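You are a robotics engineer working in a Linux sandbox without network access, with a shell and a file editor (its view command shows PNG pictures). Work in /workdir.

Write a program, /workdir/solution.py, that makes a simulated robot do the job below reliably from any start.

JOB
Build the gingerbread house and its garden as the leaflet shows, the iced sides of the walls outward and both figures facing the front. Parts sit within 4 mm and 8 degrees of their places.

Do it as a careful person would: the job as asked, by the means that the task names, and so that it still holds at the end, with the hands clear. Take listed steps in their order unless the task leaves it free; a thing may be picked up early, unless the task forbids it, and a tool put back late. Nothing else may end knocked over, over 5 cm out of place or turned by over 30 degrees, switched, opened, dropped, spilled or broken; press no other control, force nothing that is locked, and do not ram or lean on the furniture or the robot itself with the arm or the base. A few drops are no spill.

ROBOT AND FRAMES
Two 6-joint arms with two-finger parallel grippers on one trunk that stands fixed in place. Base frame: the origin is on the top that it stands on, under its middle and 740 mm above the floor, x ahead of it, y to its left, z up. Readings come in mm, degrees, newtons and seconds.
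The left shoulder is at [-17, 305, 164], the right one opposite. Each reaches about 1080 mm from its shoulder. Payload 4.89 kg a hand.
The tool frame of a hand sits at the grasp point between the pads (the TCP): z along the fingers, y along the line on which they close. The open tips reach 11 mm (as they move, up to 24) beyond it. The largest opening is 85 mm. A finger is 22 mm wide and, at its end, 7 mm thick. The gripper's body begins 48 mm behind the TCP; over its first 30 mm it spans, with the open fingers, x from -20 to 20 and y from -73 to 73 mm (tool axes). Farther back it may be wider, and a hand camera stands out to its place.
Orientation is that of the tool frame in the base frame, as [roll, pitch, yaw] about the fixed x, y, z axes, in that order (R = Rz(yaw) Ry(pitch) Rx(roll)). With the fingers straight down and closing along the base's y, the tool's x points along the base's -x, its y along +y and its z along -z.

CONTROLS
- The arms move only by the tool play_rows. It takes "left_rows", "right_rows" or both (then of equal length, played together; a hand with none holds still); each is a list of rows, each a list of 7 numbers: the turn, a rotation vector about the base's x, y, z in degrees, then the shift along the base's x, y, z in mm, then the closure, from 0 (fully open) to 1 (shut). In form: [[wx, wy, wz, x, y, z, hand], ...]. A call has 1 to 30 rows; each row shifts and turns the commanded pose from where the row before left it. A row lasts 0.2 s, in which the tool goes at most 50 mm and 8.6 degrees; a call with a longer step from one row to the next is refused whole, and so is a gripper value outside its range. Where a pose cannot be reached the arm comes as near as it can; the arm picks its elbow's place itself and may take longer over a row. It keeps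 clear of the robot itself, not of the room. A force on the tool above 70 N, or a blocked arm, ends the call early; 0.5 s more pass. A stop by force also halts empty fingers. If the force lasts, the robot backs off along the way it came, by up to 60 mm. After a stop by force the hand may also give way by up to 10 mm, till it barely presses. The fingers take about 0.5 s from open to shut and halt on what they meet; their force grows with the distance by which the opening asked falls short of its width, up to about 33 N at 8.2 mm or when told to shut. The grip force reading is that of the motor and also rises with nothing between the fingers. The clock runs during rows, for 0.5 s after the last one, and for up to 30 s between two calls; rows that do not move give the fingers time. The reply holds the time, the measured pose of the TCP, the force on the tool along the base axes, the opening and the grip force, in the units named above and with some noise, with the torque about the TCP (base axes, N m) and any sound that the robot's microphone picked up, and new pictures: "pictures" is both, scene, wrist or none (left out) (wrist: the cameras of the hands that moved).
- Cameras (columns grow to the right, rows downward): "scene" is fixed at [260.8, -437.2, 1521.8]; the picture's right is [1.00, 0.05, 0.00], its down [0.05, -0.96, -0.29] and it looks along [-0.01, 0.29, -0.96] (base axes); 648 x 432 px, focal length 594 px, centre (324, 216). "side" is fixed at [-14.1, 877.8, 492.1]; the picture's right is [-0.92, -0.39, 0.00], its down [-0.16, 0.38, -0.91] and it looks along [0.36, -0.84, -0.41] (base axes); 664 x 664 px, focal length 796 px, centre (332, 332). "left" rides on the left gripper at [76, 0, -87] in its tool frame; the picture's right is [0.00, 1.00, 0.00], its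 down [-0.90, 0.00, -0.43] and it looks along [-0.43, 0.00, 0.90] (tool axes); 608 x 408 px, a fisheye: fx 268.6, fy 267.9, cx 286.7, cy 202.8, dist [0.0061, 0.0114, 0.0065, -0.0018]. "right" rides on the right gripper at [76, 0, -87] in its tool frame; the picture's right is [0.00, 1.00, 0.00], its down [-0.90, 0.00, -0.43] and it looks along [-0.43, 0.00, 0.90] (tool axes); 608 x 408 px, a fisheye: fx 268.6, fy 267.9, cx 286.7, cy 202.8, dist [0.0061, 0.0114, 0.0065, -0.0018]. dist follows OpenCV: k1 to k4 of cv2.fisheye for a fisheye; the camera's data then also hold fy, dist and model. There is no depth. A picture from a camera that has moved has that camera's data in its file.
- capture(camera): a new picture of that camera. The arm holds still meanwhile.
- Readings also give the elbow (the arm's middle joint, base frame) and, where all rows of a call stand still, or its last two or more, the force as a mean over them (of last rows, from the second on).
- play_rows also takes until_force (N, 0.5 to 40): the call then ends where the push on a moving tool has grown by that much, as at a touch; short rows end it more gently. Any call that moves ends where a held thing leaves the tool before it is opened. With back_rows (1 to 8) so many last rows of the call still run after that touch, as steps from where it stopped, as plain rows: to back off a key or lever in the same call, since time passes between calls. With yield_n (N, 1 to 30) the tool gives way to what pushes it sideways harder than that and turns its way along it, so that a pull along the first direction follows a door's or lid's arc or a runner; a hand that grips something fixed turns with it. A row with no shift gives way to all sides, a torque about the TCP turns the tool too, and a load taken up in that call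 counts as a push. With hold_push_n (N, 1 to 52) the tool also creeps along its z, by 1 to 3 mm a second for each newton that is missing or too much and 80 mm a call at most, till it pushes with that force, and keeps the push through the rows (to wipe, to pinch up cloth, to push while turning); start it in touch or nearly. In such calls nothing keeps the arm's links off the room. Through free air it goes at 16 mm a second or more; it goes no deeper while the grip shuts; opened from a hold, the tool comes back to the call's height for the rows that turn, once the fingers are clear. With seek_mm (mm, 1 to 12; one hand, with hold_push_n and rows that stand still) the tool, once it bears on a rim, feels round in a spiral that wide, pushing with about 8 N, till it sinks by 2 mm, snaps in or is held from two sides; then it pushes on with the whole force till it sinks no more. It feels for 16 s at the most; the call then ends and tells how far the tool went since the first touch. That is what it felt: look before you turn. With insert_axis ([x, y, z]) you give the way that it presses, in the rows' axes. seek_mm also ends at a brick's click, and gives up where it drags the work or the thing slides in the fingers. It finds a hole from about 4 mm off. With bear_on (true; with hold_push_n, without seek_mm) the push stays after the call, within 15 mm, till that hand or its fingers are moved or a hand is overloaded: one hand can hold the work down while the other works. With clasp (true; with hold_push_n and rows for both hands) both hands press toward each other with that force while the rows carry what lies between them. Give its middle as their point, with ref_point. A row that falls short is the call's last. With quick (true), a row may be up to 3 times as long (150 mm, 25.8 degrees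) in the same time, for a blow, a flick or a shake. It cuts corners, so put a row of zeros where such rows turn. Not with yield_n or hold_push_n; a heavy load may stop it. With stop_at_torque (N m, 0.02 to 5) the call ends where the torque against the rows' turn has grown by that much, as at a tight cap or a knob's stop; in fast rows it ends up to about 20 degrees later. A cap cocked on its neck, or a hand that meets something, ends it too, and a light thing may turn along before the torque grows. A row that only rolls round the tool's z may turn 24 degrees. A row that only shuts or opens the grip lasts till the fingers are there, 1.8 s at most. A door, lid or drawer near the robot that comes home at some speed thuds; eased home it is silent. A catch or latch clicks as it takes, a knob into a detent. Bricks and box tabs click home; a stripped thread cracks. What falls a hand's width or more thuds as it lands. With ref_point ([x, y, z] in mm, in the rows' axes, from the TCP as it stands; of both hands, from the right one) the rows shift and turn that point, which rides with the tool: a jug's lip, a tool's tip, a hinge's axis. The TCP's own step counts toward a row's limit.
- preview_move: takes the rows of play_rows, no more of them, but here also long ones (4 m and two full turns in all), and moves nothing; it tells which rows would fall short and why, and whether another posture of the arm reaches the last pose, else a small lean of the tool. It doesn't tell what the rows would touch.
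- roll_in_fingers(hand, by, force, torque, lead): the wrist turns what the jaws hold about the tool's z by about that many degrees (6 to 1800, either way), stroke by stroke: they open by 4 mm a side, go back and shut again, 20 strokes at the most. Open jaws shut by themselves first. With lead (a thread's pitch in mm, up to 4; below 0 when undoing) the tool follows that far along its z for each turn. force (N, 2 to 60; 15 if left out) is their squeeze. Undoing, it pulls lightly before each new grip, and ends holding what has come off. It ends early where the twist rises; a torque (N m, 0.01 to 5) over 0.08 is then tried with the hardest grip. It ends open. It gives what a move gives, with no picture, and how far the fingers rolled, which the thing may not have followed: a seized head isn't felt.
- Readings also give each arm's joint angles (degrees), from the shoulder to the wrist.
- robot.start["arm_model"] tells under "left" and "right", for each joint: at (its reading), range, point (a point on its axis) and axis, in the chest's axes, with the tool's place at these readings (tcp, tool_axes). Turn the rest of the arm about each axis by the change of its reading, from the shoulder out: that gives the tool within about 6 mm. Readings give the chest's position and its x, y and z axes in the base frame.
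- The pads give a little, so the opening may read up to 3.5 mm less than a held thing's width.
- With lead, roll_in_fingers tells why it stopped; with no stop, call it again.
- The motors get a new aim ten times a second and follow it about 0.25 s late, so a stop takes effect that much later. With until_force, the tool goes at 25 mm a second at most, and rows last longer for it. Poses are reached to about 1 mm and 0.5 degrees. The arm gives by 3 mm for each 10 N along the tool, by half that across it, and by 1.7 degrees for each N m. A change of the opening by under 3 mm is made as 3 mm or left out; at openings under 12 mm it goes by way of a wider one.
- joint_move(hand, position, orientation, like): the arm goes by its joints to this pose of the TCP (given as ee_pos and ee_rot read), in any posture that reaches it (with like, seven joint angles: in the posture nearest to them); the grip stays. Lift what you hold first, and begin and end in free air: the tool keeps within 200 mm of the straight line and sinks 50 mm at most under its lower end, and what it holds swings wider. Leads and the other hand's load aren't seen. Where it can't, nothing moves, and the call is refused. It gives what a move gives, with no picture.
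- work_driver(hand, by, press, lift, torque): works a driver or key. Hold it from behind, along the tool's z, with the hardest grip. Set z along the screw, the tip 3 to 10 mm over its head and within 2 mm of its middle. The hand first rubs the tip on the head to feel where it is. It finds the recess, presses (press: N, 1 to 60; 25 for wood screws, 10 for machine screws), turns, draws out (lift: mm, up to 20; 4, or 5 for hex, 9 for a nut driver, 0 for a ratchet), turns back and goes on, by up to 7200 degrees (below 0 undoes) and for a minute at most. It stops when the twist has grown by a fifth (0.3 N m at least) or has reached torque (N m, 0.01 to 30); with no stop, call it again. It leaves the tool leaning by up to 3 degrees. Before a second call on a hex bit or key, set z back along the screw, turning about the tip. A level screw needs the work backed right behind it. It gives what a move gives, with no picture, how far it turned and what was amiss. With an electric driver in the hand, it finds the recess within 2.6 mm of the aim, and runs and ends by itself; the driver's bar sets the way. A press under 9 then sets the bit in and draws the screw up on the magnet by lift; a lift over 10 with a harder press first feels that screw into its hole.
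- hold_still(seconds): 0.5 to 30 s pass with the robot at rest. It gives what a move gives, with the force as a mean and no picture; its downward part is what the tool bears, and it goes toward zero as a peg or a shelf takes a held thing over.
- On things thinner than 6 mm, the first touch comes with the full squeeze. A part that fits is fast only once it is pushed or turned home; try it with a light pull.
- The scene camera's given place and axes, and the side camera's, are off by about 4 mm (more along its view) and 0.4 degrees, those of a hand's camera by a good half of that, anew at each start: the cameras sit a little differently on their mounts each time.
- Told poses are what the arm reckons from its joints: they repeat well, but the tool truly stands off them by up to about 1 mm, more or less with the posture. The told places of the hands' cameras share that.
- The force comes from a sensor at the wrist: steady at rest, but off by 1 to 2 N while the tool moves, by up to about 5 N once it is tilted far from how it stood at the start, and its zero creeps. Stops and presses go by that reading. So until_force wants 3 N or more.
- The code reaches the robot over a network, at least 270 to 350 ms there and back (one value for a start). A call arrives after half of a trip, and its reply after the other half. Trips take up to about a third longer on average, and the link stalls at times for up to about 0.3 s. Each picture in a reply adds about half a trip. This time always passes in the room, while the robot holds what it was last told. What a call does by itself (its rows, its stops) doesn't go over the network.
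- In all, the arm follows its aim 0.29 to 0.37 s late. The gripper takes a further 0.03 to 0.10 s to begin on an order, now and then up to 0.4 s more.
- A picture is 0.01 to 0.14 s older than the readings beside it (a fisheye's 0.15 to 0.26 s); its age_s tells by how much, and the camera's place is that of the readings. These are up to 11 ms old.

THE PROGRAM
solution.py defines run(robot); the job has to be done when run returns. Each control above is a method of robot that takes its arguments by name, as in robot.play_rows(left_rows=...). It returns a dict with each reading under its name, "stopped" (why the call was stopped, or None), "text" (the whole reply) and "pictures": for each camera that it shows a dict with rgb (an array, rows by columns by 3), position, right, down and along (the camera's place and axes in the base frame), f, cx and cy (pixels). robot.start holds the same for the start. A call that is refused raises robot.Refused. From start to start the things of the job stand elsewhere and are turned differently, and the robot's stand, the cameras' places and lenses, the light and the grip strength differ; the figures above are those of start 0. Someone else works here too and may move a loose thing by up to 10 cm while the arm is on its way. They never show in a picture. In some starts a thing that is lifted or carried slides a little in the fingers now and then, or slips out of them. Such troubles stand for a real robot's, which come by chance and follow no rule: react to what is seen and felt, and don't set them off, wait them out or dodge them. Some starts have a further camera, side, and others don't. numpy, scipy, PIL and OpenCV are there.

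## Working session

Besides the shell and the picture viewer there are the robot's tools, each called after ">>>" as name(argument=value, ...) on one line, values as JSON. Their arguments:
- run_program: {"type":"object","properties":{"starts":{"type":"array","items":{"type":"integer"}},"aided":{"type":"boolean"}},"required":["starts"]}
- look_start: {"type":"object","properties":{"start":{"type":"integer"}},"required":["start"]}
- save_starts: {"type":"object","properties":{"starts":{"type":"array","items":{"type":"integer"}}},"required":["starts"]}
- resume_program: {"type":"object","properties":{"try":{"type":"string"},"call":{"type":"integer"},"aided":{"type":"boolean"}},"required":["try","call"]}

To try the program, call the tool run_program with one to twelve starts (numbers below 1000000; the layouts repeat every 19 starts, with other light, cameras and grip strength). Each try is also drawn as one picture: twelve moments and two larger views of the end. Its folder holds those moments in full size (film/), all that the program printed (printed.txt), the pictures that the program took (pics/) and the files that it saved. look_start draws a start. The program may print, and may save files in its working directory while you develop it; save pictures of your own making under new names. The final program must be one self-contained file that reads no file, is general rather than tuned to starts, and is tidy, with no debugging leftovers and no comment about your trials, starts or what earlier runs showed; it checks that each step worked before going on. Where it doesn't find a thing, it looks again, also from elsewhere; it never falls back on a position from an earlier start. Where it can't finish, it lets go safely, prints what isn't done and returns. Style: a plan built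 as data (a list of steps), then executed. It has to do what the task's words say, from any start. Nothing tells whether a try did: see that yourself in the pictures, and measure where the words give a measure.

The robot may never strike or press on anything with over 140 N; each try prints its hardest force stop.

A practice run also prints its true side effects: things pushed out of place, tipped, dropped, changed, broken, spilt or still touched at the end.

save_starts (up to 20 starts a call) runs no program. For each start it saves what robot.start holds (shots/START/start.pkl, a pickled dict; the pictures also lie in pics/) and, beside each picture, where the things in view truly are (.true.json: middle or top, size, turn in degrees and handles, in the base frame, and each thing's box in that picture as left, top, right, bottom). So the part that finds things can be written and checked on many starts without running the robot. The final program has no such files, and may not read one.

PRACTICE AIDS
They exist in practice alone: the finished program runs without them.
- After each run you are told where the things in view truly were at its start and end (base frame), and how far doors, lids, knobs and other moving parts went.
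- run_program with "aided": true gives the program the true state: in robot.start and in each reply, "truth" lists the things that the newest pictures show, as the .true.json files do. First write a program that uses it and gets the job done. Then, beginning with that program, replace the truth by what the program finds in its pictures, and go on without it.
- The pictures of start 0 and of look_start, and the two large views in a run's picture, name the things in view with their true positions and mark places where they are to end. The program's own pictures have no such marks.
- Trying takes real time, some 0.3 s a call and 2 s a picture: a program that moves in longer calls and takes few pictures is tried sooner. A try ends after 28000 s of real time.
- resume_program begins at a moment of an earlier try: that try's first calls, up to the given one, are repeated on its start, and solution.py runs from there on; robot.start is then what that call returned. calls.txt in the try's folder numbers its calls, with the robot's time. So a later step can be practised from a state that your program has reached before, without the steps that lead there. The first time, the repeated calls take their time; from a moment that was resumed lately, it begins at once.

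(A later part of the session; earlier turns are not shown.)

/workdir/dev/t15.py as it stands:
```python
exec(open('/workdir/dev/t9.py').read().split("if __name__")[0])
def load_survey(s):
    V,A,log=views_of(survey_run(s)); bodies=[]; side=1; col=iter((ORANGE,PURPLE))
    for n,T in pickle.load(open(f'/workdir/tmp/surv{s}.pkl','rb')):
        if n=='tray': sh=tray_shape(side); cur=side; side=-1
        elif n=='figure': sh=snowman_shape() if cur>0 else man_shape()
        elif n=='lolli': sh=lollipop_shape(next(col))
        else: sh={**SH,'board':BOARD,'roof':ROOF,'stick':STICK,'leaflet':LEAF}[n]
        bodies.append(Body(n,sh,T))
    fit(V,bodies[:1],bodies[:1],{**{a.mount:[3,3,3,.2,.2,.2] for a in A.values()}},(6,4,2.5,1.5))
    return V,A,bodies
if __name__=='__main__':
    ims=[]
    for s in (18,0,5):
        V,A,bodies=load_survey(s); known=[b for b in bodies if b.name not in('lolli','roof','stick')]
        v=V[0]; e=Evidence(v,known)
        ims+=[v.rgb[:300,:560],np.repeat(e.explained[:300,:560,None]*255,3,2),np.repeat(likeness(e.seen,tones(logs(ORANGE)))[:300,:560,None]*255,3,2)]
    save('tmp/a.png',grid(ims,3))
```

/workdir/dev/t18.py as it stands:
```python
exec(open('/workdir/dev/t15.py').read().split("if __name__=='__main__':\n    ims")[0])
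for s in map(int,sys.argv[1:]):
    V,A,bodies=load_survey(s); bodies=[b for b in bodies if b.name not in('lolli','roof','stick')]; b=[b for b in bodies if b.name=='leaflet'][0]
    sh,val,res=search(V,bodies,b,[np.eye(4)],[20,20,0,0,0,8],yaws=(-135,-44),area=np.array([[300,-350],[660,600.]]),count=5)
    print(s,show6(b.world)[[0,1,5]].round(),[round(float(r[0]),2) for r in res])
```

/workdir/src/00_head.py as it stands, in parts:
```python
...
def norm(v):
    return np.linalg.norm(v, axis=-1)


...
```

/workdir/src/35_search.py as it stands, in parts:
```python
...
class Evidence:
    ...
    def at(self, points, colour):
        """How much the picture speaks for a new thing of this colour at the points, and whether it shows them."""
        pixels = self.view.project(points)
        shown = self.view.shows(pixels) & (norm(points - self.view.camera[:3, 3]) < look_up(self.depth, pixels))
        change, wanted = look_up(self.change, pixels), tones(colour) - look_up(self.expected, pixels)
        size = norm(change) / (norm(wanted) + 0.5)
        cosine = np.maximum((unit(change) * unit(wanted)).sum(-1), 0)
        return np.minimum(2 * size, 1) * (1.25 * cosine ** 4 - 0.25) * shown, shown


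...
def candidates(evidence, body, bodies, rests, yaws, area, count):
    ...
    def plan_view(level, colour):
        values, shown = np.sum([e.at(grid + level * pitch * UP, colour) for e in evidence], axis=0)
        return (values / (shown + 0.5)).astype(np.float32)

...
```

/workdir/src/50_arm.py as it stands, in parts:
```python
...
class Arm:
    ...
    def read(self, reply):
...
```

View /workdir/tmp/a.png

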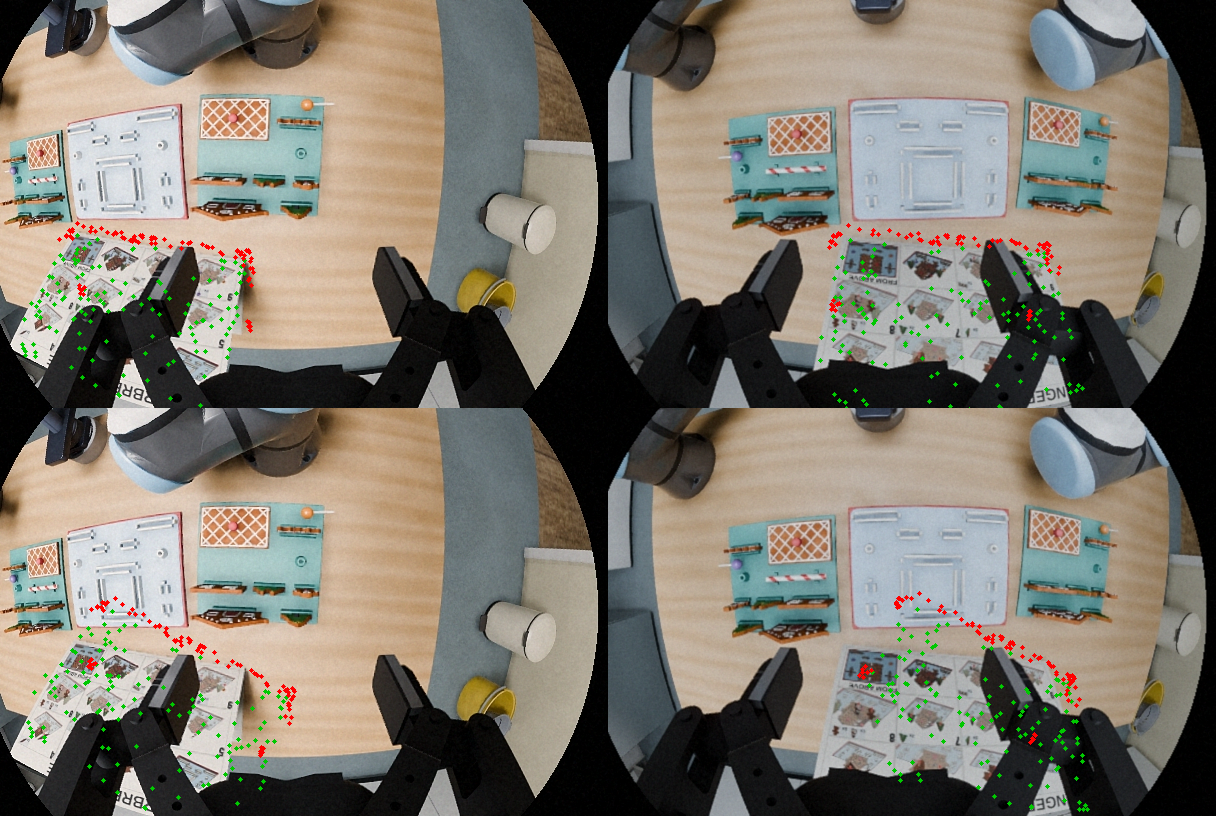

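```bash
cd /workdir && python3 - <<'E'
p='src/35_search.py'; s=open(p).read()
s=s.replace("return np.minimum(2 * size, 1) * (1.25 * cosine ** 4 - 0.25) * shown, shown","return (np.minimum(2 * size, 1) * (1.25 * cosine ** 4 - 0.25) - 0.3) * shown, shown")
s=s.replace("return (values / (shown + 0.5)).astype(np.float32)","return (values / (shown + 0.3)).astype(np.float32)")
open(p,'w').write(s)
E
export OMP_NUM_THREADS=1; time (python3 dev/t18.py 0 1 2 3 4 5 6 7 8 9 > tmp/o1.txt 2>&1 & python3 dev/t18.py 10 11 12 13 14 15 16 17 18 > tmp/o2.txt 2>&1; wait); cat tmp/o1.txt tmp/o2.txt
```

```text
0 [464.  31. -87.] [0.81, 0.81, 0.07, 0.44, 0.08]
1 [444. 105. -84.] [0.08, 0.71, 0.71, 0.07, 0.12]
2 [446. 111. -87.] [0.73, 0.07, 0.07, 0.11, 0.73]
3 [ 479.  158. -103.] [0.07, 0.07, 0.07, 0.12, 0.09]
4 [453. 235. -93.] [0.74, 0.39, 0.1, 0.1, 0.74]
5 [495.  82. -85.] [0.76, 0.11, 0.1, 0.17, 0.76]
6 [408.  98. -84.] [0.76, 0.11, 0.76, 0.11, 0.14]
7 [471. 137. -96.] [0.07, 0.42, 0.09, 0.11, 0.47]
8 [425. 245. -92.] [0.73, 0.14, 0.08, 0.73, 0.25]
9 [413. 269. -93.] [0.09, 0.71, 0.09, 0.09, 0.09]
10 [496. 107. -97.] [0.08, 0.07, 0.1, 0.05, 0.77]
11 [461. -24. -85.] [0.72, 0.12, 0.12, 0.33, 0.09]
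12 [470.  32. -86.] [0.83, 0.84, 0.08, 0.09, 0.14]
13 [ 487.  329. -134.] [0.07, 0.07, 0.07, 0.07, 0.09]
14 [430. 210. -98.] [0.73, 0.19, 0.11, 0.08, 0.12]
15 [503. 161. -93.] [0.8, 0.07, 0.08, 0.07, 0.8]
16 [467. 111. -84.] [0.71, 0.41, 0.71, 0.05, 0.08]
17 [483. 219. -89.] [0.77, 0.77, 0.23, 0.06, 0.1]
18 [501. 121. -91.] [0.73, 0.73, 0.06, 0.73, 0.08]
real	0m35.108s
user	1m4.671s
sys	0m0.827s
```

```bash
cd /workdir && python3 - <<'E'
p='src/35_search.py'; s=open(p).read()
s=s.replace("        size = norm(change) / (norm(wanted) + 0.5)\n","        size = np.clip(2 * (norm(change) - 0.3) / (norm(wanted) + 0.2), 0, 1)\n")
s=s.replace("(np.minimum(2 * size, 1) * (1.25","(size * (1.25")
open(p,'w').write(s)
E
export OMP_NUM_THREADS=1; time (python3 dev/t18.py 0 1 2 3 4 5 6 7 8 9 > tmp/o1.txt 2>&1 & python3 dev/t18.py 10 11 12 13 14 15 16 17 18 > tmp/o2.txt 2>&1; wait); cat tmp/o1.txt tmp/o2.txt | cut -d']' -f2 | tr '\n' ' '
(python3 dev/t9.py 0 1 2 3 4 5 6 7 8 9 > tmp/o1.txt 2>&1 & python3 dev/t9.py 10 11 12 13 14 15 16 17 18 > tmp/o2.txt 2>&1; wait); cat tmp/o1.txt tmp/o2.txt | sed 's/([0-9]*)//g'
```

```text
 [0.81, 0.81, 0.44, 0.07, 0.09  [0.71, 0.71, 0.12, 0.14, 0.08  [0.73, 0.08, 0.43, 0.07, 0.07  [0.43, 0.79, 0.09, 0.11, 0.07  [0.74, 0.74, 0.39, 0.1, 0.1  [0.76, 0.17, 0.76, 0.11, 0.1  [0.76, 0.76, 0.11, 0.14, 0.11  [0.42, 0.47, 0.08, 0.8, 0.11  [0.73, 0.73, 0.09, 0.25, 0.08  [0.13, 0.71, 0.71, 0.08, 0.09  [0.09, 0.07, 0.42, 0.05, 0.1  [0.72, 0.72, 0.09, 0.1, 0.11  [0.83, 0.84, 0.12, 0.08, 0.13  [0.07, 0.42, 0.76, 0.07, 0.76  [0.73, 0.19, 0.73, 0.11, 0.08  [0.8, 0.8, 0.81, 0.81, 0.09  [0.71, 0.71, 0.41, 0.09, 0.71  [0.77, 0.77, 0.76, 0.77, 0.09  [0.73, 0.73, 0.73, 0.07, 0.73 
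 0: bo 43/39; tr 73/21; tr 73/22; le 81/25; ro 72/34; ro 69/33; st 93/43; lo 81/19 267 433 14; lo 81/21 258 -315 20;
 1: bo 86/52; tr 78/27; tr 77/22; le 71/34; ro 83/41; ro 83/37; st 92/52; lo 87/40 163 523 20; lo 95/36 225 -241 20;
 2: bo 50/49; tr 78/25; tr 77/26; le 73/36; ro 87/40; ro 87/27; st 92/50; lo 82/39 255 454 53; lo 95/28 133 -310 11;
 3: bo 77/54; tr 72/25; tr 68/15; le 79/32; ro 64/40; ro 63/37; st 90/54; lo 84/29 202 476 17; lo 81/27 235 -239 22;
 4: bo 68/51; tr 81/26; tr 78/22; le 74/26; ro 88/42; ro 88/30; st 93/50; lo 86/47 248 527 15; lo 93/44 290 -308 11;
 5: bo 59/51; tr 74/22; tr 75/22; le 76/31; ro 88/32; ro 86/27; st 91/49; lo 81/37 327 507 12; lo 87/28 270 -273 20;
 6: bo 79/53; tr 78/24; tr 75/25; le 76/34; ro 84/39; ro 82/39; st 94/50; lo 81/23 247 405 55; lo 42/32 282 -392 12;
 7: bo 68/50; tr 78/23; tr 75/21; le 80/27; ro 84/38; ro 83/37; st 92/48; lo 73/39 205 466 12; lo 80/29 289 -276 11;
 8: bo 78/49; tr 70/25; tr 71/19; le 73/24; ro 66/34; ro 62/37; st 90/51; lo 83/40 257 538 12; lo 82/28 222 -214 20;
 9: bo 65/51; tr 73/25; tr 75/20; le 71/33; ro 80/36; ro 74/38; st 93/52; lo 88/50 234 567 11; lo 82/26 156 -224 18;
 10: bo 74/53; tr 74/22; tr 73/19; le 42/20; ro 80/37; ro 77/35; st 92/45; lo 87/24 179 466 11; lo 90/27 325 -260 20;
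 11: bo 64/50; tr 77/22; tr 73/21; le 72/32; ro 82/38; ro 82/38; st 92/47; lo 82/20 284 410 54; lo 90/26 209 -320 21;
 12: bo 73/49; tr 77/22; tr 76/21; le 84/25; ro 80/36; ro 82/21; st 91/44; lo 93/40 238 462 18; lo 81/26 312 -307 12;
 13: bo 75/55; tr 77/25; tr 78/24; le 76/36; ro 85/40; ro 83/41; st 92/50; lo 81/42 271 473 16; lo 85/40 305 -298 13;
 14: bo 92/56; tr 82/26; tr 79/20; le 73/35; ro 88/42; ro 87/41; st 93/53; lo 80/50 249 507 56; lo 78/36 245 -210 56;
 15: bo 79/55; tr 80/25; tr 79/24; le 81/31; ro 85/42; ro 85/39; st 93/51; lo 67/29 213 507 11; lo 82/39 213 -238 12;
 16: bo 80/54; tr 71/23; tr 70/21; le 71/34; ro 69/36; ro 64/37; st 89/52; lo 74/26 285 454 56; lo 70/34 197 -253 18;
 17: bo 72/50; tr 77/22; tr 76/19; le 77/26; ro 79/37; ro 78/35; st 91/48; lo 93/44 146 525 12; lo 84/26 296 -210 53;
 18: bo 67/40; tr 76/20; tr 76/19; le 73/19; ro 77/21; ro 70/32; st 92/42; lo 87/23 326 486 19; lo 87/14 314 -379 13;
real	0m32.746s
user	1m1.083s
sys	0m0.678s
```

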